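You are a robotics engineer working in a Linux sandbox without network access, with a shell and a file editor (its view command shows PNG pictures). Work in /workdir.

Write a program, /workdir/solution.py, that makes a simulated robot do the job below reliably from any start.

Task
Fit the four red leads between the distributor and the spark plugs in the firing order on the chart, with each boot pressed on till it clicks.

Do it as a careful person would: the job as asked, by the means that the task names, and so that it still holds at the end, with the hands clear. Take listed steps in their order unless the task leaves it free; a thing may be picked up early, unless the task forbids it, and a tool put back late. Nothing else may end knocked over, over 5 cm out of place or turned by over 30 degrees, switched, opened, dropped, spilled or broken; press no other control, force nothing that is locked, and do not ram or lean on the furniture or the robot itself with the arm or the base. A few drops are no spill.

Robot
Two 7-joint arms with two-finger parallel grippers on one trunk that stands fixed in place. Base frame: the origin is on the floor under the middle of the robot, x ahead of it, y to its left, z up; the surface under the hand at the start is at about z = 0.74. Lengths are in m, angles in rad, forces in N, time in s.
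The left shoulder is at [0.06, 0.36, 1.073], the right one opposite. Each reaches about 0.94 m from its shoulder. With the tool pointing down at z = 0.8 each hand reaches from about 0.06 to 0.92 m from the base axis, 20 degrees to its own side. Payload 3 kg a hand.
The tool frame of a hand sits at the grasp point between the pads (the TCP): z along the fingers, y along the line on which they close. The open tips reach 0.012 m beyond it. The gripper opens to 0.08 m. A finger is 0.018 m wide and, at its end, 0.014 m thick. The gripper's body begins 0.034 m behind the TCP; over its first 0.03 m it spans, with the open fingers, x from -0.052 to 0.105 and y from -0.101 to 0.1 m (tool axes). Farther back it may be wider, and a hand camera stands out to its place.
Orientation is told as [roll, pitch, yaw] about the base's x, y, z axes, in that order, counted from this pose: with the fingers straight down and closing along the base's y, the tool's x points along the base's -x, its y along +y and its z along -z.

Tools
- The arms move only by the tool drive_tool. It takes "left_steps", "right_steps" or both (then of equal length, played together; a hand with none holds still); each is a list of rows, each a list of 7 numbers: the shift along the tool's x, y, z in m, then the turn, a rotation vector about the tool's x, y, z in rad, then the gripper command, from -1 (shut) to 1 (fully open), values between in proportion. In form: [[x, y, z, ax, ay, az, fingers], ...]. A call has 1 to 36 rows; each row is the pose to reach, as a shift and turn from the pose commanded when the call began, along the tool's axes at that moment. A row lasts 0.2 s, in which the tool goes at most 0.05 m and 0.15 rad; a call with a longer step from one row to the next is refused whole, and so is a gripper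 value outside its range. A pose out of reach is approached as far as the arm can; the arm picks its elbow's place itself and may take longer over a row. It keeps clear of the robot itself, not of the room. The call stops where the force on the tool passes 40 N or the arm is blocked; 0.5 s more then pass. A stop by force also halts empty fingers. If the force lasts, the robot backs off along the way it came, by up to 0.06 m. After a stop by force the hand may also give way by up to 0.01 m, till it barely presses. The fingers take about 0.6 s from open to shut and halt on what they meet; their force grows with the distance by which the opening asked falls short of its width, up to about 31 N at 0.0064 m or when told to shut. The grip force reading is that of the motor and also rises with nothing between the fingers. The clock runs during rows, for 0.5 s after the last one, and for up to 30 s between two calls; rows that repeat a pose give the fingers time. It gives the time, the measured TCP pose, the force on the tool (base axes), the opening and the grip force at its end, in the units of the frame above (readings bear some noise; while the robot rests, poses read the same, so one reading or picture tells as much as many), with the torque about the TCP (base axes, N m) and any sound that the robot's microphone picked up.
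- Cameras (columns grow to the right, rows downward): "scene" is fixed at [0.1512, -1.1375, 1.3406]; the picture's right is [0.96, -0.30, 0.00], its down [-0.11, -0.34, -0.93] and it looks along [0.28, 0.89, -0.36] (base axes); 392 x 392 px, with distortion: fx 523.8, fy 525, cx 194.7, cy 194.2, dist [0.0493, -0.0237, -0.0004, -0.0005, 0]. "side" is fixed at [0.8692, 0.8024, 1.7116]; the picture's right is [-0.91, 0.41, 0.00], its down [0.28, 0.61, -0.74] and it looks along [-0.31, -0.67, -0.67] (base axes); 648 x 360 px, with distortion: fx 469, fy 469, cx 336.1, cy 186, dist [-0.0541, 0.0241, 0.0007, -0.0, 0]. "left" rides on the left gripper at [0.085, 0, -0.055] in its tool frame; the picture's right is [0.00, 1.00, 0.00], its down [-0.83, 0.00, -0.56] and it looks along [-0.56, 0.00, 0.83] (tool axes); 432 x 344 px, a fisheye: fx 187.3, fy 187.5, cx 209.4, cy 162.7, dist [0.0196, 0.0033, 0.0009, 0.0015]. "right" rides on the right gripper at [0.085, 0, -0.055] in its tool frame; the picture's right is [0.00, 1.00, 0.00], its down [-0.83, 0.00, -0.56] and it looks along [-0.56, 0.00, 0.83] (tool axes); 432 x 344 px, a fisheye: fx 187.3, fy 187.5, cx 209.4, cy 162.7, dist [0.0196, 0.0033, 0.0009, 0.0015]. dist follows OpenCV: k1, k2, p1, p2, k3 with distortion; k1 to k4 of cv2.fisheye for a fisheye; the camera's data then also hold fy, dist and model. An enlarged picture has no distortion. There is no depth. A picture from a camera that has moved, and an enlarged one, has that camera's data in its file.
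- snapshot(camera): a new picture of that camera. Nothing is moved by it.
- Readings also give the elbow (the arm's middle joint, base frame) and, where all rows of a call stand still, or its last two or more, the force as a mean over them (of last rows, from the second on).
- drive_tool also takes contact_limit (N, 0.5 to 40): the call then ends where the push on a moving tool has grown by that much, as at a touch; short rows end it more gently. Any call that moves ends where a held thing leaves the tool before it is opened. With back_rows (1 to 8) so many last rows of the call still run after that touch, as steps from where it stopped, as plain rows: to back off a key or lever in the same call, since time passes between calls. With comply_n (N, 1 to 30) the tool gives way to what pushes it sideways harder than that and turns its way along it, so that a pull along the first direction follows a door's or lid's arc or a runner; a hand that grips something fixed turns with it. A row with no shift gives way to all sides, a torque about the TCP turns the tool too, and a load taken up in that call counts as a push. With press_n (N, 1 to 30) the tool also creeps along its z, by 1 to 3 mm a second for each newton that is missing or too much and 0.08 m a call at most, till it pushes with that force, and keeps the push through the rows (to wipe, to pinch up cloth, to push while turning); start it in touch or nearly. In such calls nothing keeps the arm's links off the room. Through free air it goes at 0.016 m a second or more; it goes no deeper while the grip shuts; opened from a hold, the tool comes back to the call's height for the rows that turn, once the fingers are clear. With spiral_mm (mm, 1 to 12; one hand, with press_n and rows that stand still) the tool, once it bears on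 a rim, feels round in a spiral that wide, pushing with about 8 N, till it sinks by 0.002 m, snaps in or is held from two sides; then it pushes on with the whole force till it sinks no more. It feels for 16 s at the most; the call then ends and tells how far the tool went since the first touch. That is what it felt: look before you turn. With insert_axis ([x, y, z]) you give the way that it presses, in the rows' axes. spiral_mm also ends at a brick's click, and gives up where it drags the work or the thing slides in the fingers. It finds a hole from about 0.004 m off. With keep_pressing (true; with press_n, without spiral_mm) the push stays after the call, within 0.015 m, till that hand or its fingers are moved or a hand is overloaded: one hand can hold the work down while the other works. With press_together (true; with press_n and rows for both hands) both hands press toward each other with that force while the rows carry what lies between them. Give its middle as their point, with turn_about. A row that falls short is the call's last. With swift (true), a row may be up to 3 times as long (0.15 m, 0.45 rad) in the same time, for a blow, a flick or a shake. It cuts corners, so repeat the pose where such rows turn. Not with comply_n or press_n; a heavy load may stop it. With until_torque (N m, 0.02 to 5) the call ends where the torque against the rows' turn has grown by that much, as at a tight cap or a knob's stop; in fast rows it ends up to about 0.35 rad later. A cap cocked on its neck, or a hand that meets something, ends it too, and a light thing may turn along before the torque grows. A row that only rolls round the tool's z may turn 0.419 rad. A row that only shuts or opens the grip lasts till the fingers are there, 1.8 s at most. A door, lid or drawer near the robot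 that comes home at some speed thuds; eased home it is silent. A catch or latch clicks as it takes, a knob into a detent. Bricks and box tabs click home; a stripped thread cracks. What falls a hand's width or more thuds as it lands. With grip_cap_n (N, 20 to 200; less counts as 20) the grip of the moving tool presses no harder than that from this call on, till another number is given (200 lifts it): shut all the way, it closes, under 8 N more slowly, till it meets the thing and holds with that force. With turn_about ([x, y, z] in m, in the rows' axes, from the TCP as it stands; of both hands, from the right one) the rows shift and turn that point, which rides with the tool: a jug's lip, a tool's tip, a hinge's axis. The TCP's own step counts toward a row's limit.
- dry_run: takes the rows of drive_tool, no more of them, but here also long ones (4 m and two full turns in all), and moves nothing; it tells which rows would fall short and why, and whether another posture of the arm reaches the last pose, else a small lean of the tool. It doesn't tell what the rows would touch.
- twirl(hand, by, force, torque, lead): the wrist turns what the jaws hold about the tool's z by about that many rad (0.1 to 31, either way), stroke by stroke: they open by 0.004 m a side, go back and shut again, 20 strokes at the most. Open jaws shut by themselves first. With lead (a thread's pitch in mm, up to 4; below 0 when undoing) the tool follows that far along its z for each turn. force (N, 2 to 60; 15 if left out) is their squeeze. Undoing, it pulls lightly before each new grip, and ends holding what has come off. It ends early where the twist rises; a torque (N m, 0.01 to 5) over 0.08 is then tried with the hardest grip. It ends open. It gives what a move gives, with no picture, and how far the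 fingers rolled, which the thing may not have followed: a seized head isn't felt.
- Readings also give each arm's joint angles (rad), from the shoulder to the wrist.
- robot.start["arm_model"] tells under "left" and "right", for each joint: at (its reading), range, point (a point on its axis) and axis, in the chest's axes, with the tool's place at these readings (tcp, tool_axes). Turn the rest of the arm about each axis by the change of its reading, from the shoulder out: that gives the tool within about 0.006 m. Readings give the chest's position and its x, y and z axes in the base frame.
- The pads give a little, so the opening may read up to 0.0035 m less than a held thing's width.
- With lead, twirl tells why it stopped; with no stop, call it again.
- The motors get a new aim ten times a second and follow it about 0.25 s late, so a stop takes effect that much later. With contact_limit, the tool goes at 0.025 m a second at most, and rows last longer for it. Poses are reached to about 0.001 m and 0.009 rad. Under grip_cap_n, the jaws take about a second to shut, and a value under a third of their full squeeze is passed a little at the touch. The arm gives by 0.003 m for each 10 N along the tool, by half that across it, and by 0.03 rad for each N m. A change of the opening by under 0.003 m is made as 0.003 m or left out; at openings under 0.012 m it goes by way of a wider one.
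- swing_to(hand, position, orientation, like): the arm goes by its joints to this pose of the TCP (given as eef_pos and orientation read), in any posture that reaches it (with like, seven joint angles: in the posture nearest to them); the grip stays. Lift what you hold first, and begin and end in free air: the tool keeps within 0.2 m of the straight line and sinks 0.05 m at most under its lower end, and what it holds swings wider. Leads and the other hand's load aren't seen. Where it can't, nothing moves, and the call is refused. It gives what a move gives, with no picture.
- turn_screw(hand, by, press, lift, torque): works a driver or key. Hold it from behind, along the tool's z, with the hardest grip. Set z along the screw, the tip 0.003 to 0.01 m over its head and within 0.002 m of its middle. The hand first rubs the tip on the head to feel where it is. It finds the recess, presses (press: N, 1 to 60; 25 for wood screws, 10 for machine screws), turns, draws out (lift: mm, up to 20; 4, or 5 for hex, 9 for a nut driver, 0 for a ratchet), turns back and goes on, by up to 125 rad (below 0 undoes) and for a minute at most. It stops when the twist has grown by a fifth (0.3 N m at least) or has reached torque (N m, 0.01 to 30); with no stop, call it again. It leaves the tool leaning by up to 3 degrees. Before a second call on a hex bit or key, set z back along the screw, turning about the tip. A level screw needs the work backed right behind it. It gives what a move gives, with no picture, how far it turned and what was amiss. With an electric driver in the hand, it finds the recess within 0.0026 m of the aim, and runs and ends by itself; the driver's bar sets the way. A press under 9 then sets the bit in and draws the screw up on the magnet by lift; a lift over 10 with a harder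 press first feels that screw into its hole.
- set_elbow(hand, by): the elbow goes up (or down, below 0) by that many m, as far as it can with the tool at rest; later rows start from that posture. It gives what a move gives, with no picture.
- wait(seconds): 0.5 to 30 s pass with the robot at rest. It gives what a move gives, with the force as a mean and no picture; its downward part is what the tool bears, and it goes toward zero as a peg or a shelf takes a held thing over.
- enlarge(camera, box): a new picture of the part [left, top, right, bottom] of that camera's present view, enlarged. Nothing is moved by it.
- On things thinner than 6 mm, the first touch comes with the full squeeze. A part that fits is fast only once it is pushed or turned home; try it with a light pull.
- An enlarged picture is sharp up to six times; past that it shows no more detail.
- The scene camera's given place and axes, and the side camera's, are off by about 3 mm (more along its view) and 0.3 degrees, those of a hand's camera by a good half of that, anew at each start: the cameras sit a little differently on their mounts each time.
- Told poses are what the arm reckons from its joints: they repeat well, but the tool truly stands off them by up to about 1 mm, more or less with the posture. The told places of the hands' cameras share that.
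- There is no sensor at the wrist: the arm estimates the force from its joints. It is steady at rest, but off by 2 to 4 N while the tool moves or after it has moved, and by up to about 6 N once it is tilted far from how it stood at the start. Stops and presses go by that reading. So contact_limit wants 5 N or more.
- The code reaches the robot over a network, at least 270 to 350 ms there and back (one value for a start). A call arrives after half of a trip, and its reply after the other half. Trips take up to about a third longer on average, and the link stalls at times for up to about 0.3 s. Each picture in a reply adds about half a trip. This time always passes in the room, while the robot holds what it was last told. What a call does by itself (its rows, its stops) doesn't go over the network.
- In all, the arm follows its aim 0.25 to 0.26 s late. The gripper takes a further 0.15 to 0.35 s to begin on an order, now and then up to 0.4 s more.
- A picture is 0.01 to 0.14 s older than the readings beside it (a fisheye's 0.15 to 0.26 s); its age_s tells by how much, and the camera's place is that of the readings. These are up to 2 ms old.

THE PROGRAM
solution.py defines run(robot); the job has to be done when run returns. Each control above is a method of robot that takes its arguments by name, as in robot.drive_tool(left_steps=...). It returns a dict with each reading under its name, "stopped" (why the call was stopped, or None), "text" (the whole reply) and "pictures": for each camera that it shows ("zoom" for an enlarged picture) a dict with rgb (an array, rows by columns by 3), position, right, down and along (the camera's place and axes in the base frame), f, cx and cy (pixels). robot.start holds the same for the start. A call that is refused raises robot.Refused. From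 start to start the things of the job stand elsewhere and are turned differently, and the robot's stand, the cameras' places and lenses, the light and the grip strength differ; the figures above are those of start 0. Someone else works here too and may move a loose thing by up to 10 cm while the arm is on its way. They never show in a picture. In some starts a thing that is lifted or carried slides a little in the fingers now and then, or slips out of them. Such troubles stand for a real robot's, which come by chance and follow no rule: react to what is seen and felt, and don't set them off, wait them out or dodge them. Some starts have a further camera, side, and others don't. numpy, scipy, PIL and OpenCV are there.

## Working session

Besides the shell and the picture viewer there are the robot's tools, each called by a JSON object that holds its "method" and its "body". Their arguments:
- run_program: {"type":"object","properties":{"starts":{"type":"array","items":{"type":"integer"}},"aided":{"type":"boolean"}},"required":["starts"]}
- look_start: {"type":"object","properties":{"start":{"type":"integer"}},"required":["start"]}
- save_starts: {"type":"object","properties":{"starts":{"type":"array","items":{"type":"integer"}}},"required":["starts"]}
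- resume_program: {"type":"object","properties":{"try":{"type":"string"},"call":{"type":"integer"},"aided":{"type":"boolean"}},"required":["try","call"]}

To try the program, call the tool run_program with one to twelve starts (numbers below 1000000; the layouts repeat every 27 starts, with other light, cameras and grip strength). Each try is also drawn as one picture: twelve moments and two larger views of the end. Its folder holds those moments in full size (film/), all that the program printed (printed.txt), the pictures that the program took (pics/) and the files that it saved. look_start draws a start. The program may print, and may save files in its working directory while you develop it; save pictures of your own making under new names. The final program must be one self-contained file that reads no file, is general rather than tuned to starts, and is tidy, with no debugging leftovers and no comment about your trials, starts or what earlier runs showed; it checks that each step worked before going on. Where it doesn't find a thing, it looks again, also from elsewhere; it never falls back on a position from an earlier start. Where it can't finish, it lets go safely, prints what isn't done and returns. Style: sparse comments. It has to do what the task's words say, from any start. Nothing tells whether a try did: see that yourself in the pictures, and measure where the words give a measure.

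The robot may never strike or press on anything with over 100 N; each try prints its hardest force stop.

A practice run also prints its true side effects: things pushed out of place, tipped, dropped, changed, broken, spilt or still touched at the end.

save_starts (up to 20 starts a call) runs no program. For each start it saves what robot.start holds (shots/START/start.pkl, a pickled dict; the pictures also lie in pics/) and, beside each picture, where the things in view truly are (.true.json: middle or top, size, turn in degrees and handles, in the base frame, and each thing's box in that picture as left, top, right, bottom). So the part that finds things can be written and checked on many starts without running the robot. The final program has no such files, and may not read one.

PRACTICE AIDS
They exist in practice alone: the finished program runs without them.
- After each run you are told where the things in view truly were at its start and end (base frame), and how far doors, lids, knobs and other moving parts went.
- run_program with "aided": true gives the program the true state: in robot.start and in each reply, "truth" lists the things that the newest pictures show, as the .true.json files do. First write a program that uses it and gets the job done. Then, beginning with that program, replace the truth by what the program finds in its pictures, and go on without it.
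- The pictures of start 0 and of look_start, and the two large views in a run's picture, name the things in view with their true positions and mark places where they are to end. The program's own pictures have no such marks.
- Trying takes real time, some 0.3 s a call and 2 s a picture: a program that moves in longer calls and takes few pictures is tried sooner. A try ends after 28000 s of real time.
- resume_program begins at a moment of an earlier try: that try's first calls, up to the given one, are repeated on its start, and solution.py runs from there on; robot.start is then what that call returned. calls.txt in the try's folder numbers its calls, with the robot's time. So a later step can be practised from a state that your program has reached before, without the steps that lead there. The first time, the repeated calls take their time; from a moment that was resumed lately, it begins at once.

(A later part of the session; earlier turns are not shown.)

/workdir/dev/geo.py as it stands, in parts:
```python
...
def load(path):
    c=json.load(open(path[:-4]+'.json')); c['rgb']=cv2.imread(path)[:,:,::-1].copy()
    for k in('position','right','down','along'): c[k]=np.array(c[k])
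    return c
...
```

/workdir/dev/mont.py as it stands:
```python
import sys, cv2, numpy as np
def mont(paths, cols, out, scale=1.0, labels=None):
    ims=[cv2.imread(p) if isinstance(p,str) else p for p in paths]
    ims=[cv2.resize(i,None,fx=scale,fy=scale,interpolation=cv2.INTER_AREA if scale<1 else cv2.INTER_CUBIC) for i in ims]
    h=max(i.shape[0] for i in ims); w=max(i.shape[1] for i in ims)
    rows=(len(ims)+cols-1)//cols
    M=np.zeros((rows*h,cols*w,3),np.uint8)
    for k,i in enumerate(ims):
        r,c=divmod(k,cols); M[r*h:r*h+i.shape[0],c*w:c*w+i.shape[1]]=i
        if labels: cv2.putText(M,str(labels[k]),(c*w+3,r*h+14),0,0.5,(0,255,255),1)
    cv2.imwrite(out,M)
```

```bash
cd /workdir; cat src/b_head.py src/c_leads.py
```

```text
def find_head(views):
    """Rough x, y and yaw of the blue cylinder head, or None."""
    def outline(grow, z):
        hx, hy = HEAD_HALF + grow
        sides = grid([-hx, hx], np.linspace(-hy, hy, 11), [z]).reshape(-1, 3)
        ends = grid(np.linspace(-hx, hx, 5), [-hy, hy], [z]).reshape(-1, 3)
        return np.vstack([sides, ends])

    inner, outer = outline(-0.007, HEAD_TOP), outline(0.012, HEAD_TOP)

    def score(poses):
        return (mean_over(views, "blue", place(poses, inner)).mean(1)
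                - 0.7 * mean_over(views, "blue", place(poses, outer)).mean(1))

    poses = grid(np.arange(0.25, 0.8, 0.02), np.arange(-0.3, 0.31, 0.025),
                 np.arange(-0.6, 0.61, 0.15)).reshape(-1, 3)
    pose, fit = search_pose(score, poses[score(poses).argmax()], [0.02, 0.03, 0.15], 4)
    return pose if fit > 0.2 else None


def brass_misses(view, points):
    return view.brass_spots.query(view.project(points))[0] / view.scale(points)


def calibrate(groups, rough):
    """The head's x, y and yaw and each camera's mounting error, from the brass in its group of views."""
    spread = np.array([0.02, 0.02, 0.1, 0.0005] + [0.0017, 0.0017, 0.0025, 0.003, 0.003, 0.003] * len(groups))

    def sights(scaled):
        values = scaled * spread
        tips = standing(*(rough + values[:3])).out(TIPS + (values[3] - BRASS_DROP) * Z)
        return [(view.corrected(error), tips) for group, error in zip(groups, values[4:].reshape(-1, 6))
                for view in group]

    def residuals(scaled, matches):
        miss = np.vstack([((view.project(tips) - spots) / view.scale(tips)[:, None])[near]
                          for (view, tips), (spots, near) in zip(sights(scaled), matches)]) / 0.0007
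        return np.append(np.sign(miss) * np.sqrt(2 * np.log1p(miss ** 2 / 2)), scaled)

    scaled = np.zeros(len(spread))
    for gate in (0.006, 0.003, 0.002):
        matches = [(view.brass_spots.data[view.brass_spots.query(view.project(tips))[1]],
                    brass_misses(view, tips) < gate) for view, tips in sights(scaled)]
        scaled = least_squares(residuals, scaled, args=(matches,)).x
    values = scaled * spread
    return rough + values[:3], values[4:].reshape(-1, 6)


def fit_head(groups, rough):
    """The head's pose, from the brass tips of its eight terminals, and the cameras' errors; or None."""
    views, tips = sum(groups, []), TIPS - BRASS_DROP * Z

    def score(poses):
        return sum(np.exp(-(brass_misses(view, place(poses, tips)) / 0.006) ** 2).sum(1) for view in views)

    pose, _ = search_pose(score, rough, [0.021, 0.03, 0.1], 5)
    seen = sum(brass_misses(view, standing(*pose).out(tips)) < 0.005 for view in views)
    if (seen > 0).sum() < 7 or seen.sum() < 14:
        return None
    pose, errors = calibrate(groups, pose)
    head = standing(*pose)
    labels = [mean_over(views, "light", head.out([(side * 0.026, y + dy, HEAD_TOP)
                                                  for _, y in PLUGS for dy in (-0.006, 0.006)])).mean()
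              for side in (-1, 1)]
    return head if labels[0] > labels[1] else standing(*pose[:2], pose[2] + np.pi), errors


CHART_LEAN = np.radians(62.5)
CHART_TOWERS = [(0.0275, 0.1025), (-0.0275, 0.1025), (0.0275, 0.1575), (-0.0275, 0.1575)]
CHART_PLUGS = [(0.1625, 0.13), (0.092, 0.13), (-0.092, 0.13), (-0.1625, 0.13)]


def on_chart(spots):
    """Chart-frame points for places on the sheet, given as (to the left, up the slope)."""
    left, up = np.moveaxis(np.asarray(spots, float), -1, 0)
    return np.stack([up * np.cos(CHART_LEAN), left, up * np.sin(CHART_LEAN)], -1)


def find_chart(views, around, spans):
    """x, y and yaw of the chart's foot, by matching a sketch of its drawing, or None."""
    def matcher(step):
        spots = grid(np.arange(-0.2, 0.201, step), np.arange(0.04, 0.22, step)).reshape(-1, 2)
        rings = norm(spots[:, None] - np.array(CHART_TOWERS + CHART_PLUGS)).min(1)
        disc = (norm(spots - [0, 0.13]) < 0.056) & (rings > 0.016)
        paper = (rings < 0.016) | (np.abs(spots[:, 1] - 0.13) > 0.075)
        sketch = np.where(disc, -1.0, np.where(paper, 0.25, 0.0))
        points = on_chart(spots)

        def score(poses):
            total = 0
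            for view in views:
                shade = view.sample(view.light - 0.7 * view.red, place(poses, points))
                seen = np.isfinite(shade)
                count = seen.sum(1, keepdims=True) + 1e-9
                a, b = np.nan_to_num(shade), sketch * seen
                a, b = (unit((c - c.sum(1, keepdims=True) / count) * seen) for c in (a, b))
                total = total + (a * b).sum(1) * np.sqrt(seen.mean(1))
            return total / len(views)
        return score

    steps = np.array([0.025, 0.025, 0.2])
    poses = around + grid(*[np.arange(-span, span + 1e-6, step)
                            for span, step in zip(spans, steps)]).reshape(-1, 3)
    pose = poses[matcher(0.02)(poses).argmax()]
    pose, fit = search_pose(matcher(0.007), pose, steps, 4)
    return pose if fit > 0.5 else None


def read_chart(views, chart):
    """The plug for each tower, by matching the digits on the drawn cap with the plugs', or None."""
    def patch(view, spot, wide, high):
        spots = spot + 0.001 * grid(np.arange(-wide, wide + 1), np.arange(-high, high + 1))
        return view.sample(view.light, chart.out(on_chart(spots))).astype(np.float32)

    alike = np.zeros((4, 4))
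    for tower, plug in product(range(4), repeat=2):
        scores = []
        for view in views:
            digit = patch(view, CHART_TOWERS[tower], 8, 10)
            field = patch(view, CHART_PLUGS[plug], 14, 15)
            if np.isfinite(digit).all() and np.isfinite(field).all():
                scores.append(cv2.matchTemplate(field, digit, cv2.TM_CCOEFF_NORMED).max())
        alike[tower, plug] = max(scores, default=0)
    plugs = linear_sum_assignment(alike, maximize=True)[1]
    clear = (alike.argmax(1) == plugs) & (alike.max(1) > 0.7)
    return [(tower, 4 + plug) for tower, plug in enumerate(plugs.tolist())] if clear.sum() >= 3 else None


def sphere(count):
    k = np.arange(count) + 0.5
    z, around = 1 - 2 * k / count, k * np.pi * (3 - np.sqrt(5))
    return np.stack([np.sqrt(1 - z * z) * np.cos(around), np.sqrt(1 - z * z) * np.sin(around), z], -1)


def seen_mean(values, unseen):
    return np.where(np.isfinite(values), values, unseen).mean(-1)


def boot_likeness(views, necks, axes):
    """From 0 to 1: how far a black boot with a red tail shows at each pose."""
    necks, axes = necks[:, None], axes[:, None]
    body = necks + axes * np.linspace(0.014, 0.042, 5)[:, None]
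    tail = necks - axes * np.array([0.004, 0.009, 0.014])[:, None]
    total = weight = 0
    for view in views:
        sight = unit(necks - view.position)
        side, ahead = unit(np.cross(axes, sight)), unit(across(axes, sight))
        inner = np.hstack([body, body + 0.005 * side, body - 0.005 * side, necks + 0.005 * axes])
        beyond = necks + BOOT_LENGTH * axes + ahead * (0.005 + 0.009 * np.abs(axes @ sight.mT))
        outer = np.hstack([body + 0.014 * side, body - 0.014 * side, beyond, beyond, beyond])
        black = view.sample(view.black, inner)
        red = view.sample(view.red, tail)
        red = red * (1 - np.nan_to_num(np.minimum(*(view.sample(view.red, tail + shift * side)
                                                    for shift in (-0.008, 0.008)))))
        rise = view.sample(view.light, outer) - seen_mean(view.sample(view.light, inner), 4)[:, None]
        seen = np.isfinite(black).mean(1) * np.isfinite(red).mean(1)
        total = total + seen * (seen_mean(black, 0.7) ** 2 * seen_mean(red, 0.7)
                                * (0.4 + 0.6 * seen_mean(ramp(rise, 0.1, 0.45), 0.5)))
        weight = weight + seen
    return total / np.maximum(weight, 2)


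def optimise(score, spread, rounds, count=300):
    """Breeds the best rows of parameters from zero on; score also takes the round's number."""
    random = np.random.default_rng(0)
    rows = random.normal(size=(2 * count, len(spread)))
    for number, jitter in enumerate(np.geomspace(0.4, 0.05, rounds)):
        best = rows[np.argsort(-score(rows * spread, number))[:count // 10]]
        one, two, three = best[random.integers(len(best), size=(3, count))]
        noise = random.normal(size=one.shape) * random.uniform(0, jitter, (count, 1))
        rows = np.vstack([best, one + 0.5 * (two - three) + noise])
    return best[0] * spread


def varied(boot, changes):
    """Necks and axes of the boot, shifted by three parameters and leant by three."""
    axes = unit(boot.axis + across(changes[..., 3:6], boot.axis))
    return boot.middle + changes[..., :3] - axes * BOOT_LENGTH / 2, axes


def neck_spots(view):
    """Pixels where a red cable runs into something black."""
    size = max(3, int(view.focal[0] / 50) | 1)
    red = cv2.blur(view.red, (size, size))
    black = cv2.erode(view.black, np.ones((size - 1, size - 1), np.uint8))
    meeting = cv2.blur(red * cv2.dilate(black, np.ones((3 * size, 3 * size), np.uint8)), (size, size))
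    meeting *= cv2.blur(view.black, (2 * size + 1, 2 * size + 1))
    peaks = (meeting == maximum_filter(meeting, 2 * size + 1)) & (meeting > 0.02) & (view.hidden == 0)
    return np.argwhere(peaks)[np.argsort(-meeting[peaks])[:60], ::-1]


def find_boots(views, inside, tries=30):
    """Boots that several views agree on, best first, among the places that inside() admits."""
    seeds = []
    for view in views:
        others = [other for other in views if norm(other.position - view.position) > 0.03]
        for pixel in neck_spots(view):
            points = view.position + np.outer(np.arange(0.08, 0.8, 0.003), view.ray(pixel))
            points = points[inside(points)]
            if len(points):
                near = np.array([other.sample(other.off_red, points) / other.scale(points) for other in others])
                near = seen_mean(np.exp(-(near.T / 0.005) ** 2), 0.5)
                peaks = (near == maximum_filter(near, 3)) & (near > 0.55)
                seeds += list(points[peaks])
    seeds = np.reshape(seeds, (-1, 3))
    seeds = seeds[np.unique(np.round(seeds / 0.005), axis=0, return_index=True)[1]]
    if not len(seeds):
        return []
    axes = sphere(150)
    middles = seeds[:, None] + 0.025 * axes
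    rough = (mean_over(views, "black", middles) + mean_over(views, "black", middles + 0.014 * axes)
             + mean_over(views, "red", seeds[:, None] - 0.01 * axes))
    seed, axis = np.unravel_index(np.argsort(-rough, axis=None)[:6000], rough.shape)
    necks, axes = seeds[seed], axes[axis]
    scores = boot_likeness(views, necks, axes)
    found = []
    for _ in range(tries):
        best = scores.argmax()
        if scores[best] < 0.15:
            break
        boot = Boot(necks[best], axes[best])
        scores[(norm(necks - boot.neck) < 0.012) & (axes @ boot.axis > 0.8)] = 0
        boot, match = search_boot(views, boot, [0.004] * 3 + [0.15] * 3, 150)
        found.append((match * boot_likeness(views, boot.neck[None], boot.axis[None])[0] ** 0.5, boot))
    boots = []
    for score, boot in sorted(found, key=lambda pair: -pair[0]):
        if score > 0.4 and not any(overlap(views, boot, other) for _, other in boots):
            boots.append((score, boot))
    return [(score, settled(views, boot)) for score, boot in boots if inside(boot.neck)]


def settled(views, boot):
    """The boot fitted exactly, lying flat on the bench if the pictures allow it."""
    boot, match = fit_boot(views, boot, [0.003] * 3 + [0.08] * 3)
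    rest = BENCH + BOOT_RADIUS
    if abs(boot.middle[2] - rest) > 0.025 or abs(boot.axis[2]) > 0.5:
        return boot
    eye = np.mean([view.position for view in views], axis=0)
    sights = boot.at(np.array([0, BOOT_LENGTH])) - eye
    neck, mouth = eye + sights * (rest - eye[2]) / sights[:, 2:]
    flat, flat_match = fit_boot(views, Boot(neck, unit(mouth - neck)), [0.003, 0.003, 0.0002, 0.08, 0.08, 0.005])
    return flat if flat_match > match - 0.06 else boot


def overlap(views, boot, other):
    """Whether two boots are one and the same in half of the views."""
    same = [norm(view.project(other.at(np.linspace(0, BOOT_LENGTH, 9))) - view.project(boot.middle)).min()
            < BOOT_RADIUS * view.scale(other.middle) for view in views]
    return np.mean(same) >= 0.5


SIDE_STATIONS = np.array([0.003, 0.006, 0.009, *np.linspace(0.015, 0.0455, 9)])
RIM_ARC, JOINT_ARC = np.linspace(-0.9, 0.9, 9), np.linspace(-0.6, 0.6, 7)
IS_JOINT = np.repeat([False, True], [2 * len(SIDE_STATIONS) + len(RIM_ARC), len(JOINT_ARC)])


def outline(eye, necks, axes, swell=0.0):
    """Points on the sides, rim and cable joint of boots as seen from eye, and their outward directions."""
    necks, axes = necks[..., None, :], axes[..., None, :]
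    along, rim_arc, joint_arc = SIDE_STATIONS[:, None], RIM_ARC[:, None], JOINT_ARC[:, None]
    radius = np.where(along < 0.012, 0.0043 + 0.29 * along, BOOT_RADIUS + swell)
    centres, mouths = necks + along * axes, necks + BOOT_LENGTH * axes
    sight = unit(mouths - eye)
    side, near = unit(np.cross(axes, sight)), unit(across(-sight, axes))
    away = np.sum(sight * axes, -1, keepdims=True)
    points = [centres + radius * side, centres - radius * side,
              mouths + 0.0084 * (np.sin(rim_arc) * side + np.sign(away) * np.cos(rim_arc) * near),
              necks + 0.0039 * (np.sin(joint_arc) * side + np.cos(joint_arc) * near)]
    outward = [side + 0 * along, -side + 0 * along,
               unit(np.cos(rim_arc) * unit(across(axes, sight)) + np.abs(away) * np.sin(rim_arc) * side),
               -unit(across(axes, unit(necks - eye))) + 0 * joint_arc]
    return np.concatenate(points, -2), np.concatenate(outward, -2)


def edge_match(views, necks, axes, reach):
    """From 0 to 1: how much of each boot's outline lies within reach of a fitting edge."""
    total = weight = 0
    for view in views:
        points, outward = outline(view.position, necks, axes)
        step = outward * max(reach, 1.3 / view.scale(necks.mean(0)))
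        inner, deep, outer = points - step, points - step - 0.002 * outward, points + step
        shade = np.maximum(view.sample(view.light, inner), view.sample(view.light, deep) - 0.1)
        edge = ramp(view.sample(view.light, outer) - shade, 0.0, 0.25) * (1 - view.sample(view.red, deep))
        edge[:, IS_JOINT] = view.sample(view.red, outer[:, IS_JOINT]) - view.sample(view.red, inner[:, IS_JOINT])
        total, weight = total + np.nansum(edge, 1), weight + np.isfinite(edge).sum(1)
    return total / np.maximum(weight, 0.6 * len(IS_JOINT) * min(len(views), 2))


def search_boot(views, boot, spread, count=400):
    """The boot's pose, sought widely about the given one, and how well its outline matches."""
    reaches = np.geomspace(0.003, 0.0005, 10)

    def score(rows, number):
        return edge_match(views, *varied(boot, rows), reaches[number]) - 0.002 * norm(rows / spread) ** 2

    found = varied(boot, optimise(score, spread, len(reaches), count)[None])
    return Boot(*(part[0] for part in found)), edge_match(views, *found, reaches[-1])[0]


def fit_boot(views, boot, spread):
    """As search_boot, and then drawn exactly onto the edges."""
    rough, match = search_boot(views, boot, spread)
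    spread = np.array([*spread, 0.0001])
    start = np.array([*(rough.middle - boot.middle), *(rough.axis / (rough.axis @ boot.axis) - boot.axis), 0])
    edges = []
    for view in views:
        points, outward = outline(view.position, *rough)
        pixel = 1 / view.scale(rough.middle)
        offsets = np.linspace(-1, 1, 21) * max(0.001, 2 * pixel)
        probes = points[:, None] + outward[:, None] * offsets[:, None]
        inner, outer = (probes + shift * pixel * outward[:, None] for shift in (-1, 1))
        dark, redder = view.sample(view.grey, inner), view.smooth[0] - view.smooth[1]
        rise = (view.sample(view.grey, outer) - dark) / (dark.min(1, keepdims=True) + 30)
        rise[IS_JOINT] = (view.sample(redder, outer[IS_JOINT]) - view.sample(redder, inner[IS_JOINT])) / 40
        rise = np.nan_to_num(rise) * np.isfinite(rise).all(1, keepdims=True)
        peak = np.maximum(rise - 0.6 * rise.max(1, keepdims=True), 0)
        found = points + outward * ((peak @ offsets) / (peak.sum(1) + 1e-9))[:, None]
        edges.append((view.position, found, outward * ramp(rise.max(1), 0.05, 0.2)[:, None] / max(pixel, 0.0002)))

    def residuals(scaled):
        change = scaled * spread
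        miss = np.concatenate([np.sum((outline(eye, *varied(boot, change), change[6])[0] - found) * normal, 1)
                               for eye, found, normal in edges])
        return np.append(np.sign(miss) * np.sqrt(np.log1p((miss / 0.7) ** 2)), scaled)

    return Boot(*varied(boot, least_squares(residuals, start / spread, max_nfev=25).x * spread)), match


def trace_cable(views, boot):
    """The cable's course from this boot on, a point for each centimetre, and how red it is there."""
    bends = sphere(700)
    bends = np.vstack([Z, bends[bends[:, 2] > 0.87]])
    bend_cost = 2.5 * np.arccos(bends[:, 2]) ** 2

    def redness(points):
        near = [np.exp(-(view.sample(view.off_red, points) / view.scale(points) / 0.003) ** 2)
                * (0.7 + 0.3 * view.sample(view.red, points)) for view in views]
        count = np.isfinite(near).sum(0)
        return (np.nansum(near, 0) + 0.15) / (count + 0.5)

    paths, ways, scores = boot.neck[None, None], -boot.axis[None], np.zeros(1)
    for _ in range(round(CABLE_LENGTH / 0.01)):
        first = unit(np.cross(ways, [0.31, 0.17, 0.93]))
        steps = bends @ np.stack([first, np.cross(ways, first), ways], 1)
        ends = paths[:, -1:] + 0.01 * steps
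        totals = (scores[:, None] + redness(ends) - bend_cost).ravel()
        order = np.argsort(-totals)[:2000]
        cells = np.round(ends.reshape(-1, 3)[order] / 0.003)
        order = order[np.sort(np.unique(cells, axis=0, return_index=True)[1])][:120]
        paths = np.hstack([paths[order // len(bends)], ends.reshape(-1, 1, 3)[order]])
        ways, scores = steps.reshape(-1, 3)[order], totals[order]
    return paths[0], redness(paths[0])
```

```bash
cd /workdir; cat dev/hook.py dev/L.py dev/n.sh dev/build.sh; ls dev runs runs/018* | head -120
```

```text
import pickle as _pk, time as _tm
_LOG=[]; _ST={'truth':[], 't':0}
def _fmt(v):
    if isinstance(v,np.ndarray): return '['+' '.join(f'{x*1000:.1f}' if abs(v).max()<0.2 else f'{x:.2f}' for x in v.ravel())+']'
    if isinstance(v,float): return f'{v:.3g}'
    return str(v)
def note(*a):
    with open('notes.txt','a') as f: f.write(f"{_ST['t']:.0f} c{_ST.get('n',0)} "+' '.join(map(_fmt,a))+'\n')
def _slim(v):
    if isinstance(v,View):
        return ('V',dict(rgb=cv2.imencode('.png',np.clip(v.rgb,0,255).astype(np.uint8))[1],hidden=np.packbits(v.hidden),**{k:getattr(v,k) for k in('size','position','axes','focal','centre','model','dist')},truth=getattr(v,'truth',None)))
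    if isinstance(v,list): return [_slim(x) for x in v]
    if isinstance(v,Boot): return ('B',*v)
    if isinstance(v,Pose): return ('P',*v)
    if isinstance(v,Site): return ('S',tuple(v.head),tuple(v.chart),v.wiring,set(v.seated),dict(v.cables))
    return v
def record(tag,**kw):
    with open('log.pkl','ab') as f: _pk.dump((tag,{k:_slim(v) for k,v in kw.items()},_ST['truth']),f)
def true_boots(truth):
    ends=[np.array(l['corners'])[k] for l in truth if l['name']=='red plug lead' for k in (0,2)]
    out=[]
    for b in truth:
        if b['name']=='lead boot':
            m=np.array(b['centre']); e=min(ends,key=lambda e:abs(norm(e-m)-0.022)) if ends else m+0.022*Z
            a=unit(m-e) if abs(norm(e-m)-0.022)<0.004 else np.full(3,np.nan)
            out.append((Boot(m-0.024*a,a),m,b['tilt']))
    return out
def true_boot(p):
    return min(true_boots(_ST['truth']),key=lambda b:norm(b[1]-p))[0]
def boot_error(boot,pose=None):
    tb=true_boots(_ST['truth'])
    if not tb: return '-'
    b,m,t=min(tb,key=lambda b:norm(b[1]-boot.middle)); e=boot.middle-m
    return _fmt(e if pose is None else e@pose.R)+f' tilt {np.degrees(np.arccos(min(1,abs(boot.axis[2])))):.0f}/{min(t,180-t)}'
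class _Proxy:
    def __init__(s,r): s.r=r; s.start=r.start; s.Refused=r.Refused
    def __getattr__(s,n):
        def call(**kw):
            r=getattr(s.r,n)(**kw); _ST['n']=_ST.get('n',0)+1
            if 't' in r: _ST['t']=r['t']
            if r.get('pictures') and 'truth' in r:
                new=r['truth']; _ST['truth']=new+[b for b in _ST['truth'] if _ST.get('tt')==_ST['t'] and all(b['centre']!=c['centre'] for c in new)]; _ST['tt']=_ST['t']
            if n in('drive_tool','swing_to') and (r['stopped'] and 'spiral_mm' not in kw or 'out of reach' in r['text'] or 'would meet' in r['text']):
                note('!!',r['stopped'],[l for l in r['text'].split('\n') if 'reach' in l or 'meet' in l])
            return r
        return call
_look=Rig.look
def _look2(s,*a,**k):
    v=_look(s,*a,**k); v.truth=_ST['truth']; return v
Rig.look=_look2
_run=run
def run(robot): _run(_Proxy(robot))
import sys,glob,json,pickle,time,os
sys.path.insert(0,'/workdir/dev')
exec(''.join(open(f).read() for f in sorted(glob.glob('/workdir/src/*.py'))))
from mont import mont
np.set_printoptions(precision=4,suppress=True,linewidth=200)
def loadv(path):
    c=json.load(open(path[:-4]+'.json')); c['rgb']=cv2.imread(path)[:,:,::-1].copy(); v=View(c); v.path=path; return v
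def startof(k): return pickle.load(open(f'/workdir/shots/{k}/start.pkl','rb'))
def truthof(k):
    t={}
    for f in glob.glob(f'/workdir/shots/{k}/pics/*.true.json'):
        j=json.load(open(f))
        for b in (j if isinstance(j,list) else j.get('things',[])): t[(b['name'],tuple(b['centre']))]=b
    return list(t.values())
def bgr(v): return np.ascontiguousarray(v.rgb[:,:,::-1].astype(np.uint8))
def dots(im,v,P,col=(0,255,255),r=1,s=1):
    for u in v.project(np.reshape(P,(-1,3))):
        if np.isfinite(u).all() and abs(u).max()<5000: cv2.circle(im,(int((u[0]+.5)*s*16-8),int((u[1]+.5)*s*16-8)),r*16,col,-1,cv2.LINE_AA,4)
    return im
def runviews(run):
    d=glob.glob(f'/workdir/runs/{run}')[0]+'/pics/'
    P={}
    for f in sorted(glob.glob(d+'*.png')):
        if not os.path.exists(f[:-4]+'.json'): continue
        c=json.load(open(f[:-4]+'.json')); c['rgb']=cv2.imread(f)[:,:,::-1].copy(); P[os.path.basename(f)[:-4]]=c
    G={n:white_balance(P['000_'+n]) for n in ('left','right','scene','side') if '000_'+n in P}
    out={}
    for n,c in P.items():
        cam=n[4:] if n[4:]!='zoom' else c.get('camera',c.get('of'))
        out[n]=View(c,G.get(cam,(G['left']+G['right'])/2)); out[n].name=n
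    return out
def selfhide(v,gap=0.08):
    A=np.array([[0,1,0],[-0.829,0,-0.559],[-0.559,0,0.829]]); R=v.axes.T@A; U,_,W=np.linalg.svd(R); R=U@W
    v.tool=Pose(v.position-R@[0.085,0,-0.055],R); v.hide_hand(v.tool,gap,9); return v
def tri(obs):
    A=np.zeros((3,3)); b=np.zeros(3)
    for v,uv in obs:
        d=v.ray(uv); M=np.eye(3)-np.outer(d,d); A+=M; b+=M@v.position
    return np.linalg.solve(A,b)
KS=(0,1,2,3,6,7,12,13,16,19,20,21)
def surveyviews(k):
    V=runviews(f'013_start{k}'); N=[n for n in V if n[:3]!='000']
    names=['oL','oR','cL','hL','cR','hR','aL','zL','aR','zR','bL','bR','scene']
    W={a:V[n] for a,n in zip(names,N)}
    for a in names[:-1]: selfhide(W[a])
    return W
exec(open('/workdir/dev/hook.py').read().split('class _Proxy')[0])
def _fat(v):
    if isinstance(v,list): return [_fat(x) for x in v]
    if isinstance(v,tuple) and v and isinstance(v[0],str):
        if v[0]=='V':
            w=View.__new__(View); w.__dict__.update(v[1]); w.rgb=cv2.imdecode(w.rgb,1).astype(np.float32); w.hidden=np.unpackbits(w.hidden)[:w.rgb[...,0].size].reshape(w.rgb.shape[:2]); return w
        if v[0]=='B': return Boot(*v[1:])
        if v[0]=='P': return Pose(*v[1:])
        if v[0]=='S':
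            s=Site(Pose(*v[1]),Pose(*v[2]),v[3]); s.seated=v[4]; s.cables=v[5]; return s
    return v
def logs(pat,*tags):
    for f in sorted(glob.glob(f'/workdir/runs/{pat}/log.pkl')+glob.glob(f'/workdir/runs/{pat}/*/log.pkl')):
        with open(f,'rb') as fh:
            i=0
            while True:
                try: tag,kw,truth=pickle.load(fh)
                except EOFError: break
                if tag in tags:
                    d={k:_fat(v) for k,v in kw.items()}; d.update(tag=tag,truth=truth,run=f.split('/')[3].replace('start',''),i=i); i+=1
                    yield type('E',(),d)
__all__=[n for n in globals() if not n.startswith('__')]
#!/bin/bash
# n.sh run pattern
for d in /workdir/runs/$1_start*; do echo "== $(basename $d) $(tail -n 1 $d/printed.txt | cut -c1-150)"; grep -E "${2:-.}" $d/notes.txt | cut -c1-${3:-200}; done
#!/bin/bash
cd /workdir; cat src/*.py > solution.py
for f in "$@"; do cat dev/$f.py >> solution.py; done
python3 -m py_compile solution.py
dev:
L.py
build.sh
c1.py
c2.py
c3.py
cal.pkl
e1.py
e2.py
e3.py
e4.py
e5.py
e6.py
e7.py
geo.py
h1.py
heads.pkl
hook.py
k1.py
k2.py
k3.py
kin.py
lib0.py
m1.png
mont.py
n.sh
show.py
t1.py
t10.py
t11.py
t12.py
t13.py
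t2.py
t3.py
t4.py
t5.py
t6.py
t7.py
t8.py
t9.py
v1.py
v2.py
v3.py
v4.py
v5.py
x1.py
x2.py
x3.py

runs:
003_start0
004_start0
005_start0
006_start0
007_start0
008_start0
009_start0
010_start0
011_start0
012_start0
012_start19
012_start2
012_start7
013_start0
013_start1
013_start12
013_start13
013_start16
013_start19
013_start2
013_start20
013_start21
013_start3
013_start6
013_start7
014_start0
014_start1
014_start2
014_start3
015_start0
015_start3
015_start9
016_start0
016_start13
016_start19
016_start3
016_start6
016_start9
017_start13
018_start0
018_start13
018_start3
018_start6

runs/018_start0:
calls.txt
film
film.png
log.pkl
notes.txt
pics
printed.txt
solution.py

runs/018_start13:
calls.txt
film
film.png
log.pkl
notes.txt
pics
printed.txt
solution.py

runs/018_start3:
calls.txt
film
film.png
log.pkl
notes.txt
```

```bash
cd /workdir; dev/n.sh 018 . 190 | awk '/== 018_start0/,/== 018_start3/' | head -190
```

```text
== 018_start0 Not done: the lead for plug 1 is not fitted.
17 c14 head [549.94 -49.88 740.00] [1.7 0.0 -2.4 -2.5 -1.8 -2.7 1.8 -1.3 -2.6 -2.5 -0.3 -0.4] [(0, 4), (1, 5), (2, 6), (3, 7)]
20 c17 chart [1.7 1.1 4.4]
20 c17 plan r6@90:0.0 l2@-90:0.0
37 c26 pick 8 left 0.784 0 9.66e-15 [0.45 0.19 0.75] err [0.3 0.7 -0.1] tilt 90/90
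53 c28 prepare left 0.342 0.563
58 c32 close 0.853 err [0.1 -0.1 -0.4] tilt 90/90
64 c34 shut left 0.0175
72 c36 share 1 [0.35, 0.32, 0.29, 0.24, 0.2]
75 c37 prepare right 0.65 0.671
81 c42 hang 2 1 off [-2.5 -2.7 4.1] 16.8 err [-0.6 -0.1 -0.1] tilt 17/16
84 c44 near 0.811 err [-0.9 -0.0 0.2] tilt 16/16
88 c46 shut right 0.0175
98 c50 prepare left 0.566 0.583
104 c55 hang 2 1 off [-6.1 4.4 6.4] 14.3 err [1.8 4.5 2.3] tilt 14/14
107 c57 near 0.923 err [0.6 1.2 0.3] tilt 13/14
112 c59 shut left 0.0175
112 c60 grip right 0.905 fault 0.137 err [0.7 0.6 -0.5] tilt 45/45
112 c61 grip left 0.937 fault 0.0871 err [0.9 0.1 -0.8] tilt 14/14
112 c61 plan r6@90:0.0 l2@-90:0.0
119 c63 grip right 0.876 fault 0.131 err [-0.2 1.3 -0.2] tilt 1/0
121 c65 grip right 0.806 fault 0.594 err [-4.1 1.2 2.0] tilt 6/0
131 c68 spiral [-0.2 5.6 8.1] [0.20 0.60 2.10] : it sank and bears again, or is held fro
145 c79 push True 8.1:9 7.6:15 7.2:16 6.8:18 6.4:21 5.7:23 5.3:26 4.7:25 3.9:28 3.0:29 2.4:30
154 c84 grip left 0.895 fault 0.0624 err [0.7 -0.1 -0.9] tilt 0/0
157 c86 grip left 0.94 fault 0.079 err [1.1 -0.2 -0.8] tilt 0/0
163 c89 spiral [-0.2 1.3 4.2] [-2.60 0.40 2.60]  it sank and bears again, or is held from
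176 c99 push True 4.2:4 4.2:7 4.2:9 4.2:13 4.1:15 3.7:16 3.3:18 2.9:20 2.9:20 -0.1:19
188 c106 chart [1.7 1.3 9.1]
188 c108 plan r7@140:0.1 l3@5:1.3
202 c117 pick 6 right 0.786 0 1.12e-13 [0.43 -0.27 0.75] err [0.3 -1.2 -0.1] tilt 90/90
218 c119 prepare right 0.236 0.441
222 c120 swung 1.91 0.0961 0.437 0.367
227 c124 close 0.844 err [-0.6 -0.8 0.5] tilt 90/90
232 c126 shut right 0.0175
241 c128 share 1 [np.float64(0.31), np.float64(0.27), np.float64(0.24), np.float64(0.19), np.float64(0.15)]
244 c129 prepare left -0.334 0.129
249 c130 swung 3.44 0.664 0.129 -0.157
254 c135 hang 2 1 off [1.9 3.9 5.0] 17.2 err [0.8 0.5 -1.1] tilt 17/16
257 c137 near 0.967 err [-0.5 1.0 0.7] tilt 14/16
262 c139 shut left 0.0175
272 c143 prepare right 0.298 0.579
281 c148 hang 2 1 off [24.7 -2.4 9.6] 20.1 err [-0.6 -0.4 -0.5] tilt 20/19
284 c150 near 0.857 err [0.4 -2.0 0.7] tilt 20/19
289 c152 shut right 0.0175
289 c153 grip right 0.893 fault 0.347 err [0.8 0.9 -1.2] tilt 21/19
289 c154 grip left 0.909 fault 0.0663 err [0.3 0.0 -0.2] tilt 45/45
289 c154 TROUBLE the hands have no way to these terminals
289 c154 plan r7@140:0.1 l3@5:1.3
307 c158 share 1 [0.35, 0.32, 0.29, 0.24, 0.2]
310 c159 prepare right 0.276 0.399
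316 c164 hang 2 1 off [-22.8 3.5 2.7] 14.8 err [-0.9 0.1 -0.4] tilt 15/14
320 c166 near 0.761 err [-0.8 -0.4 -0.0] tilt 13/14
324 c168 shut right 0.0175
336 c172 prepare left -0.16 0.219
337 c173 swung 0.0284 1.42 0.219 -0.16
345 c178 hang 2 1 off [-38.0 6.0 4.6] 16.6 err [0.8 1.1 -0.5] tilt 17/16
349 c180 near 0.988 err [0.3 1.1 -0.2] tilt 16/16
354 c182 shut left 0.0175
354 c183 grip right 0.88 fault 0.175 err [0.7 0.9 -0.8] tilt 46/46
354 c184 grip left 0.954 fault 0.227 err [0.2 0.9 -0.1] tilt 17/17
354 c184 TROUBLE the hands have no way to these terminals
354 c184 plan r7@140:0.1 l3@5:1.3
372 c188 share 1 [np.float64(0.31), np.float64(0.27), np.float64(0.24), np.float64(0.19), np.float64(0.15)]
375 c189 prepare left -0.16 0.131
376 c190 swung 0.429 0.655 0.131 -0.16
382 c195 hang 2 1 off [5.8 -8.0 3.0] 11.8 err [-0.2 -1.4 -2.1] tilt 12/10
385 c197 near 0.918 err [1.0 0.6 0.2] tilt 10/10
390 c199 shut left 0.0175
400 c203 prepare right 0.212 0.579
401 c204 swung 0.214 0.0627 0.321 0.365
410 c209 hang 2 1 off [35.7 -5.0 13.6] 22.1 err [-0.6 -1.0 -0.5] tilt 22/21
414 c211 near 0.806 err [0.0 -0.9 0.2] tilt 19/21
418 c213 shut right 0.0175
418 c214 grip right 0.902 fault 0.221 err [-0.6 1.0 -0.3] tilt 23/21
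418 c215 grip left 0.934 fault 0.0775 err [0.7 0.1 0.0] tilt 45/45
418 c215 TROUBLE the hands have no way to these terminals
418 c215 plan r7@140:0.1 l3@5:1.3
436 c219 share 1 [0.35, 0.32, 0.29, 0.24, 0.2]
438 c220 prepare right 0.333 0.398
444 c225 hang 2 1 off [-13.9 7.4 3.0] 11.2 err [0.1 1.1 -1.1] tilt 11/10
448 c227 near 0.759 err [-0.6 -0.6 0.5] tilt 9/10
452 c229 shut right 0.0175
464 c233 prepare left -0.16 0.226
465 c234 swung 0.0355 1.43 0.226 -0.16
474 c239 hang 2 1 off [-34.1 2.4 3.8] 15.6 err [0.7 0.6 -0.3] tilt 16/15
477 c241 near 0.979 err [-0.2 0.6 0.5] tilt 15/15
482 c243 shut left 0.0175
482 c244 grip right 0.907 fault 0.176 err [0.7 1.2 -0.9] tilt 45/45
482 c245 grip left 0.964 fault 0.161 err [0.3 1.2 0.1] tilt 16/15
482 c245 TROUBLE the hands have no way to these terminals
482 c245 plan r7@140:0.1 l3@5:1.3
500 c249 share 1 [np.float64(0.31), np.float64(0.27), np.float64(0.24), np.float64(0.19), np.float64(0.15)]
503 c250 prepare left -0.16 0.13
504 c251 swung 0.409 0.68 0.13 -0.159
510 c256 hang 2 1 off [5.8 -8.2 6.1] 10.6 err [-0.2 -0.6 -1.0] tilt 11/10
513 c258 near 0.884 err [0.1 0.6 0.3] tilt 10/10
518 c260 shut left 0.0175
528 c264 prepare right 0.277 0.579
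537 c269 hang 2 1 off [37.5 -2.3 13.1] 22.2 err [0.2 0.7 -1.0] tilt 22/22
541 c271 near 0.811 err [0.5 -0.5 -0.2] tilt 20/22
545 c273 shut right 0.0175
545 c274 grip right 0.941 fault 0.227 err [0.6 1.7 -0.6] tilt 22/21
545 c275 grip left 0.947 fault 0.0976 err [0.7 0.9 -0.6] tilt 46/45
545 c275 TROUBLE the hands have no way to these terminals
545 c275 plan r7@140:0.1 l3@5:1.3
563 c279 share 1 [0.35, 0.32, 0.29, 0.24, 0.2]
566 c280 prepare right 0.236 0.398
568 c281 swung 0.306 0.084 0.329 0.325
574 c286 hang 2 1 off [-11.6 8.4 2.7] 10.5 err [-0.7 0.1 -0.4] tilt 11/9
577 c288 near 0.765 err [-0.6 -0.2 -0.3] tilt 9/9
581 c290 shut right 0.0175
593 c294 prepare left -0.16 0.213
594 c295 swung 0.0344 1.5 0.213 -0.16
602 c300 hang 2 1 off [-34.2 2.8 7.6] 14.2 err [-1.4 2.0 3.5] tilt 14/15
606 c302 near 0.963 err [-0.5 0.8 -0.1] tilt 14/15
611 c304 shut left 0.0175
611 c305 grip right 0.894 fault 0.181 err [0.4 1.7 -0.8] tilt 45/45
611 c306 grip left 0.926 fault 0.15 err [1.0 0.8 -0.1] tilt 15/14
611 c306 TROUBLE the hands have no way to these terminals
645 c317 prepare left -0.00953 0.552
646 c318 swung 0.166 0.00195 0.335 0.334
648 c319 prepare right -0.611 0.619
649 c320 swung 0.261 0.0706 0.329 0.381
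651 c323 chart [0.9 1.3 9.1]
651 c325 plan l5@-90:0.0 r1@25:0.2
669 c334 pick 6 left 1.26 0 -24 [0.43 0.13 0.75] err [1.0 0.7 -0.1] tilt 90/90
684 c336 prepare left 0.182 0.239
686 c337 swung 0.124 0.0775 0.239 0.225
691 c341 close 0.779 err [0.9 0.1 0.2] tilt 89/90
697 c343 shut left 0.0175
705 c345 share 1 [0.35, 0.32, 0.29, 0.24, 0.2]
708 c346 prepare right -0.216 0.289
710 c347 swung 1.03 0.105 0.288 0.158
716 c352 hang 2 1 off [-57.4 9.7 12.2] 21.4 err [-0.4 2.3 -1.9] tilt 21/20
719 c354 near 0.8 err [-0.9 0.2 0.4] tilt 18/20
724 c356 shut right 0.0175
734 c360 prepare left 0.537 0.641
741 c365 hang 2 1 off [4.7 -9.9 0.9] 6.27 err [-0.3 0.2 -0.3] tilt 6/5
744 c367 near 0.923 err [0.7 1.4 -0.2] tilt 4/5
749 c369 shut left 0.0175
749 c370 grip left 0.906 fault 0.13 err [1.0 0.0 -0.8] tilt 5/5
749 c371 grip right 0.744 fault 0.164 err [-0.2 1.5 -0.1] tilt 45/46
749 c371 plan l5@-90:0.0 r1@30:0.3
756 c373 grip left 0.867 fault 0.174 err [0.1 0.9 -0.7] tilt 0/0
759 c375 grip left 0.795 fault 0.75 err [-4.2 0.5 1.3] tilt 4/0
767 c378 spiral [-0.6 -3.5 16.1] [-4.10 -0.10 2.60]  it sank and bears again, or is held from
770 c380 grip left 0.91 fault 0.189 err [1.0 0.4 -0.8] tilt 1/3
772 c382 grip left 0.88 fault 0.186 err [0.8 0.9 -0.3] tilt 2/2
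779 c385 spiral [0.1 0.9 4.8] [0.40 0.90 2.70]  it sank and bears again, or is held from
789 c393 push True 4.8:5 4.8:8 4.8:13 4.7:15 4.2:17 3.7:19 3.6:20 0.6:17
799 c398 grip right 0.863 fault 0.189 err [-0.1 0.7 0.2] tilt 1/1
801 c400 grip right 0.838 fault 0.194 err [0.5 2.0 -0.3] tilt 2/1
812 c403 spiral [-0.9 -1.1 3.9] [-0.50 0.10 1.80] : it sank and bears again, or is held fro
823 c412 push True 3.9:4 3.9:8 3.9:13 3.8:16 3.6:18 3.4:21 3.0:24 2.5:24 0.1:22
836 c419 chart [0.9 1.1 4.4]
836 c421 plan l4@-140:0.1 r0@-5:0.7
850 c430 pick 4 right 5.3 0 18 [0.68 -0.27 0.75] err [0.3 -0.9 0.0] tilt 90/90
863 c432 prepare right 0.501 0.519
870 c436 close 0.96 err [-0.0 -1.5 0.7] tilt 90/90
875 c438 shut right 0.0171
884 c440 share 1 [np.float64(0.3), np.float64(0.27), np.float64(0.25), np.float64(0.23), np.float64(0.16)]
887 c441 prepare left 0.023 0.353
889 c442 swung 0.713 0.0261 0.303 0.286
895 c447 hang 2 1 off [6.7 11.8 10.3] 16.3 err [0.7 -0.6 0.2] tilt 16/16
898 c449 near 0.986 err [0.3 0.2 -0.1] tilt 16/16
903 c451 shut left 0.0179
914 c455 prepare right -1.47 0.142
915 c456 swung 0.295 1.1 0.132 -0.745
923 c461 hang 2 1 off [-15.2 5.4 9.0] 15.7 err [0.9 0.4 -0.1] tilt 16/15
926 c463 near 0.993 err [0.4 0.9 0.0] tilt 15/15
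931 c465 shut right 0.0179
931 c466 grip left 0.865 fault 0.0465 err [0.1 0.1 0.9] tilt 46/45
931 c467 grip right 0.917 fault 0.251 err [0.3 1.5 -0.2] tilt 15/15
931 c467 TROUBLE the hands have no way to these terminals
931 c467 plan l4@-140:0.1 r0@-5:0.7
948 c471 share 1 [np.float64(0.25), np.float64(0.22), np.float64(0.19), np.float64(0.15), np.float64(0.1)]
951 c472 prepare right -0.773 0.0457
952 c473 swung 0.0273 0.511 0.0457 -0.848
958 c478 hang 2 1 off [2.1 2.6 6.7] 13.8 err [0.0 -0.8 0.6] tilt 14/13
962 c480 near 0.756 err [-0.3 1.0 -0.3] tilt 13/13
966 c482 shut right 0.0179
977 c486 prepare left 0.398 0.499
985 c491 hang 2 1 off [32.2 -9.1 14.8] 16.6 err [0.4 0.1 0.7] tilt 17/18
988 c493 near 0.969 err [0.0 0.3 0.1] tilt 17/18
992 c495 shut left 0.0175
992 c496 grip left 0.96 fault 0.0439 err [0.1 -0.1 -0.0] tilt 18/18
992 c497 grip right 0.936 fault 0.209 err [0.8 2.0 0.1] tilt 45/45
992 c497 TROUBLE the hands have no way to these terminals
992 c497 plan l4@-140:0.1 r0@-5:0.7
```

```bash
cd /workdir; grep -n swing runs/018_start0/calls.txt | cut -c1-330 | head -40; sed -n 128,132p runs/018_start0/calls.txt | cut -c1-400; cat dev/t12.py | head -50
```

```text
120:120 221.5 s swing_to
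130:130 248.7 s swing_to
173:173 337.1 s swing_to
190:190 376.2 s swing_to
204:204 401.3 s swing_to
234:234 465.4 s swing_to
251:251 504.3 s swing_to
281:281 567.6 s swing_to
295:295 594.0 s swing_to
318:318 646.4 s swing_to
320:320 649.0 s swing_to
337:337 685.8 s swing_to
347:347 710.1 s swing_to
442:442 888.9 s swing_to
456:456 915.4 s swing_to
473:473 952.3 s swing_to
503:503 1014.1 s swing_to
546:546 1101.1 s swing_to
563:563 1137.9 s swing_to
606:606 1224.0 s swing_to
128 240.8 s drive_tool
129 243.7 s drive_tool
130 248.7 s swing_to
131 250.0 s drive_tool
132 252.0 s drive_tool
from L import *
class R: start=startof(0)
J=Job(R)
def dense(L,pose):
    r=np.random.default_rng(0); q=L.low+(L.high-L.low)*r.uniform(0.03,0.97,(3000,7))
    for _ in range(50): q,e=L.step(q,pose)
    return q[e>-0.001]
for hx,hy,a,t,yaw in ((0.55,-0.05,0,3,5),(0.55,-0.05,1,1,15),(0.55,-0.05,1,0,-10),(0.4,0,1,0,-5),(0.4,0,1,1,5),(0.4,0,1,7,15)):
    arm=J.rig.arms[a]; L=arm.links; site=Site(standing(hx,hy,0),None,None)
    way=approach(GOOD_GRIP,site.seat(t),np.radians(yaw)); q=dense(L,way[-1]); e=L.follow(q,way[::-1])
    print(hx,arm.name,t,yaw,len(q))
    seen=[]
    for i in np.argsort(-e):
        if all(norm(q[i]-s)>1.0 for s in seen) and e[i]>-0.02 and len(seen)<5:
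            seen.append(q[i]); print('    ',f'{e[i]:.2f}',np.round(q[i],2))
```

```bash
cd /workdir; grep -l -i "dry" runs/*/calls.txt; grep -h -i -E "fall short|would|posture|lean" runs/*/printed.txt runs/*/notes.txt 2>/dev/null | cut -c1-420 | sort | uniq -c | sort -rn | head -30
```

```text
runs/012_start0/calls.txt
runs/014_start0/calls.txt
runs/014_start1/calls.txt
runs/014_start2/calls.txt
runs/014_start3/calls.txt
runs/016_start0/calls.txt
runs/016_start13/calls.txt
runs/016_start19/calls.txt
runs/016_start3/calls.txt
runs/016_start6/calls.txt
runs/016_start9/calls.txt
runs/017_start13/calls.txt
      1 {'stopped': None, 'text': 'right hand would fall short: row 1, 2 (row 1: the arm is stretched; short by 0.344 m and 1.431 rad; no clear posture reaches the last pose from here)', 'right hand would fall short': 'row 1, 2 (row 1: the arm is stretched; short by 0.344 m and 1.431 rad; no clear posture reaches the last pose from here)'}
      1 {'stopped': None, 'text': "right hand would fall short: row 1, 2 (row 1: the arm would meet the robot's body; short by 0.077 m and 0.401 rad; another posture of the arm reaches the last pose)", 'right hand would fall short': "row 1, 2 (row 1: the arm would meet the robot's body; short by 0.077 m and 0.401 rad; another posture of the arm reaches the last pose)"}
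      1 62.5 right [ 0.505  -0.0786  0.9074] [-0.021 -1.185  0.341] F [1.5, -0.8, 2.8] T [0.1, 0.17, 0.29] gap 0.0323 0.1 q [-0.785, -1.696, 1.888, 2.484, 2.861, 0.55, -1.084] None ["right hand out of reach, approached as far as the arm can: row 1 (row 1: the arm would meet the robot's body; short by 0.017 m and 0.0 rad)"]
```

```bash
cd /workdir; cat dev/t10.py; python3 - <<'E'
import pickle
s=pickle.load(open('shots/0/start.pkl','rb'))
print(s.keys()); print(s['arm_model']['left'])
E
```

```text
from L import *
class R: start=startof(0)
for k,dx in ((0,0),(3,0),(0,-0.05)):
    R.start=startof(k); J=Job(R); e=next(logs(f'016_start{k}','leads')); s=e.site; site=J.site=Site(s.head.shifted(dx*X),s.chart.shifted(dx*X),s.wiring)
    for pair in J.unfitted():
        t0=time.time()
        ends = zip(J.rig.arms, sorted(pair, key=lambda terminal: -site.tips[terminal, 1]))
        ends = dict(sorted(ends, key=lambda end: -end[1]))
        plan = plan_stances(site, ends, dict.fromkeys(ends, GOOD_GRIP), J.ease_from_catch)
        o=''; t1=time.time()
        for giver in J.rig.arms:
            keeper=J.rig.other(giver); first=J.showing(giver,GOOD_GRIP); o+=' |'
            for share in (1,.7,.4):
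                second = J.showing(keeper, GOOD_GRIP, 0, plan, share)
                ways = {keeper: [*first.eyes, first.catcher, J.showing(keeper, GOOD_GRIP).holder, second.holder,*J.way_to(plan[keeper])], giver: [*second.eyes, second.catcher, *J.way_to(plan[giver])]}
                o+=' '+'/'.join(f'{arm.ease_at_best([Pose(J.park_pose(arm).p,way[0].R), *way]):.2f}' for arm, way in ways.items())
        print(k,dx,*[f"{a.name[0]}{s.terminal}@{np.degrees(s.yaw):.0f}:{s.cost:.1f}/{a.ease_at_best(J.way_to(s)):.2f}" for a, s in plan.items()],o,f'{t1-t0:.0f}s')
        site.seated|=set(pair); site.cables[pair] = arch(*(site.seat(terminal).neck for terminal in pair))
dict_keys(['stopped', 'text', 't', 'left_eef_pos', 'left_orientation', 'left_force', 'left_ft_torque', 'left_finger_gap', 'left_gripper_force', 'left_joint angles', 'left_elbow', 'right_eef_pos', 'right_orientation', 'right_force', 'right_ft_torque', 'right_finger_gap', 'right_gripper_force', 'right_joint angles', 'right_elbow', 'chest position', 'chest axes', 'pictures', 'arm_model'])
{'at': [0.3002, -0.03979, 0.09948, 2.1019, 0.00436, 1.07896, 0.39724], 'range': [[-2.86234, 2.86234], [-1.72788, 1.72788], [-2.86234, 2.86234], [0.10472, 3.03687], [-2.86234, 2.86234], [-0.57596, 3.12414], [-3.64774, 2.07694]], 'point': [[0.06, 0.36, 0.0], [0.06, 0.36, 0.0], [0.048, 0.3637, 0.3157], [0.1239, 0.3316, 0.319], [0.4719, 0.1852, 0.2105], [0.4719, 0.1852, 0.2105], [0.553, 0.1512, 0.1035]], 'axis': [[0.0, 0.0, -1.0], [0.2956, 0.9553, 0.0], [0.038, -0.0118, -0.9992], [0.3889, 0.9213, 0.0039], [-0.8129, 0.3411, 0.472], [0.387, 0.9221, 0.0001], [-0.0003, 0.0001, 1.0]], 'slides': [False, False, False, False, False, False, False], 'tcp': [0.5531, 0.1512, 0.0035], 'tool_axes': [[-1.0, 0.0001, -0.0003], [0.0001, 1.0, -0.0001],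 [0.0003, -0.0001, -1.0]]}
```

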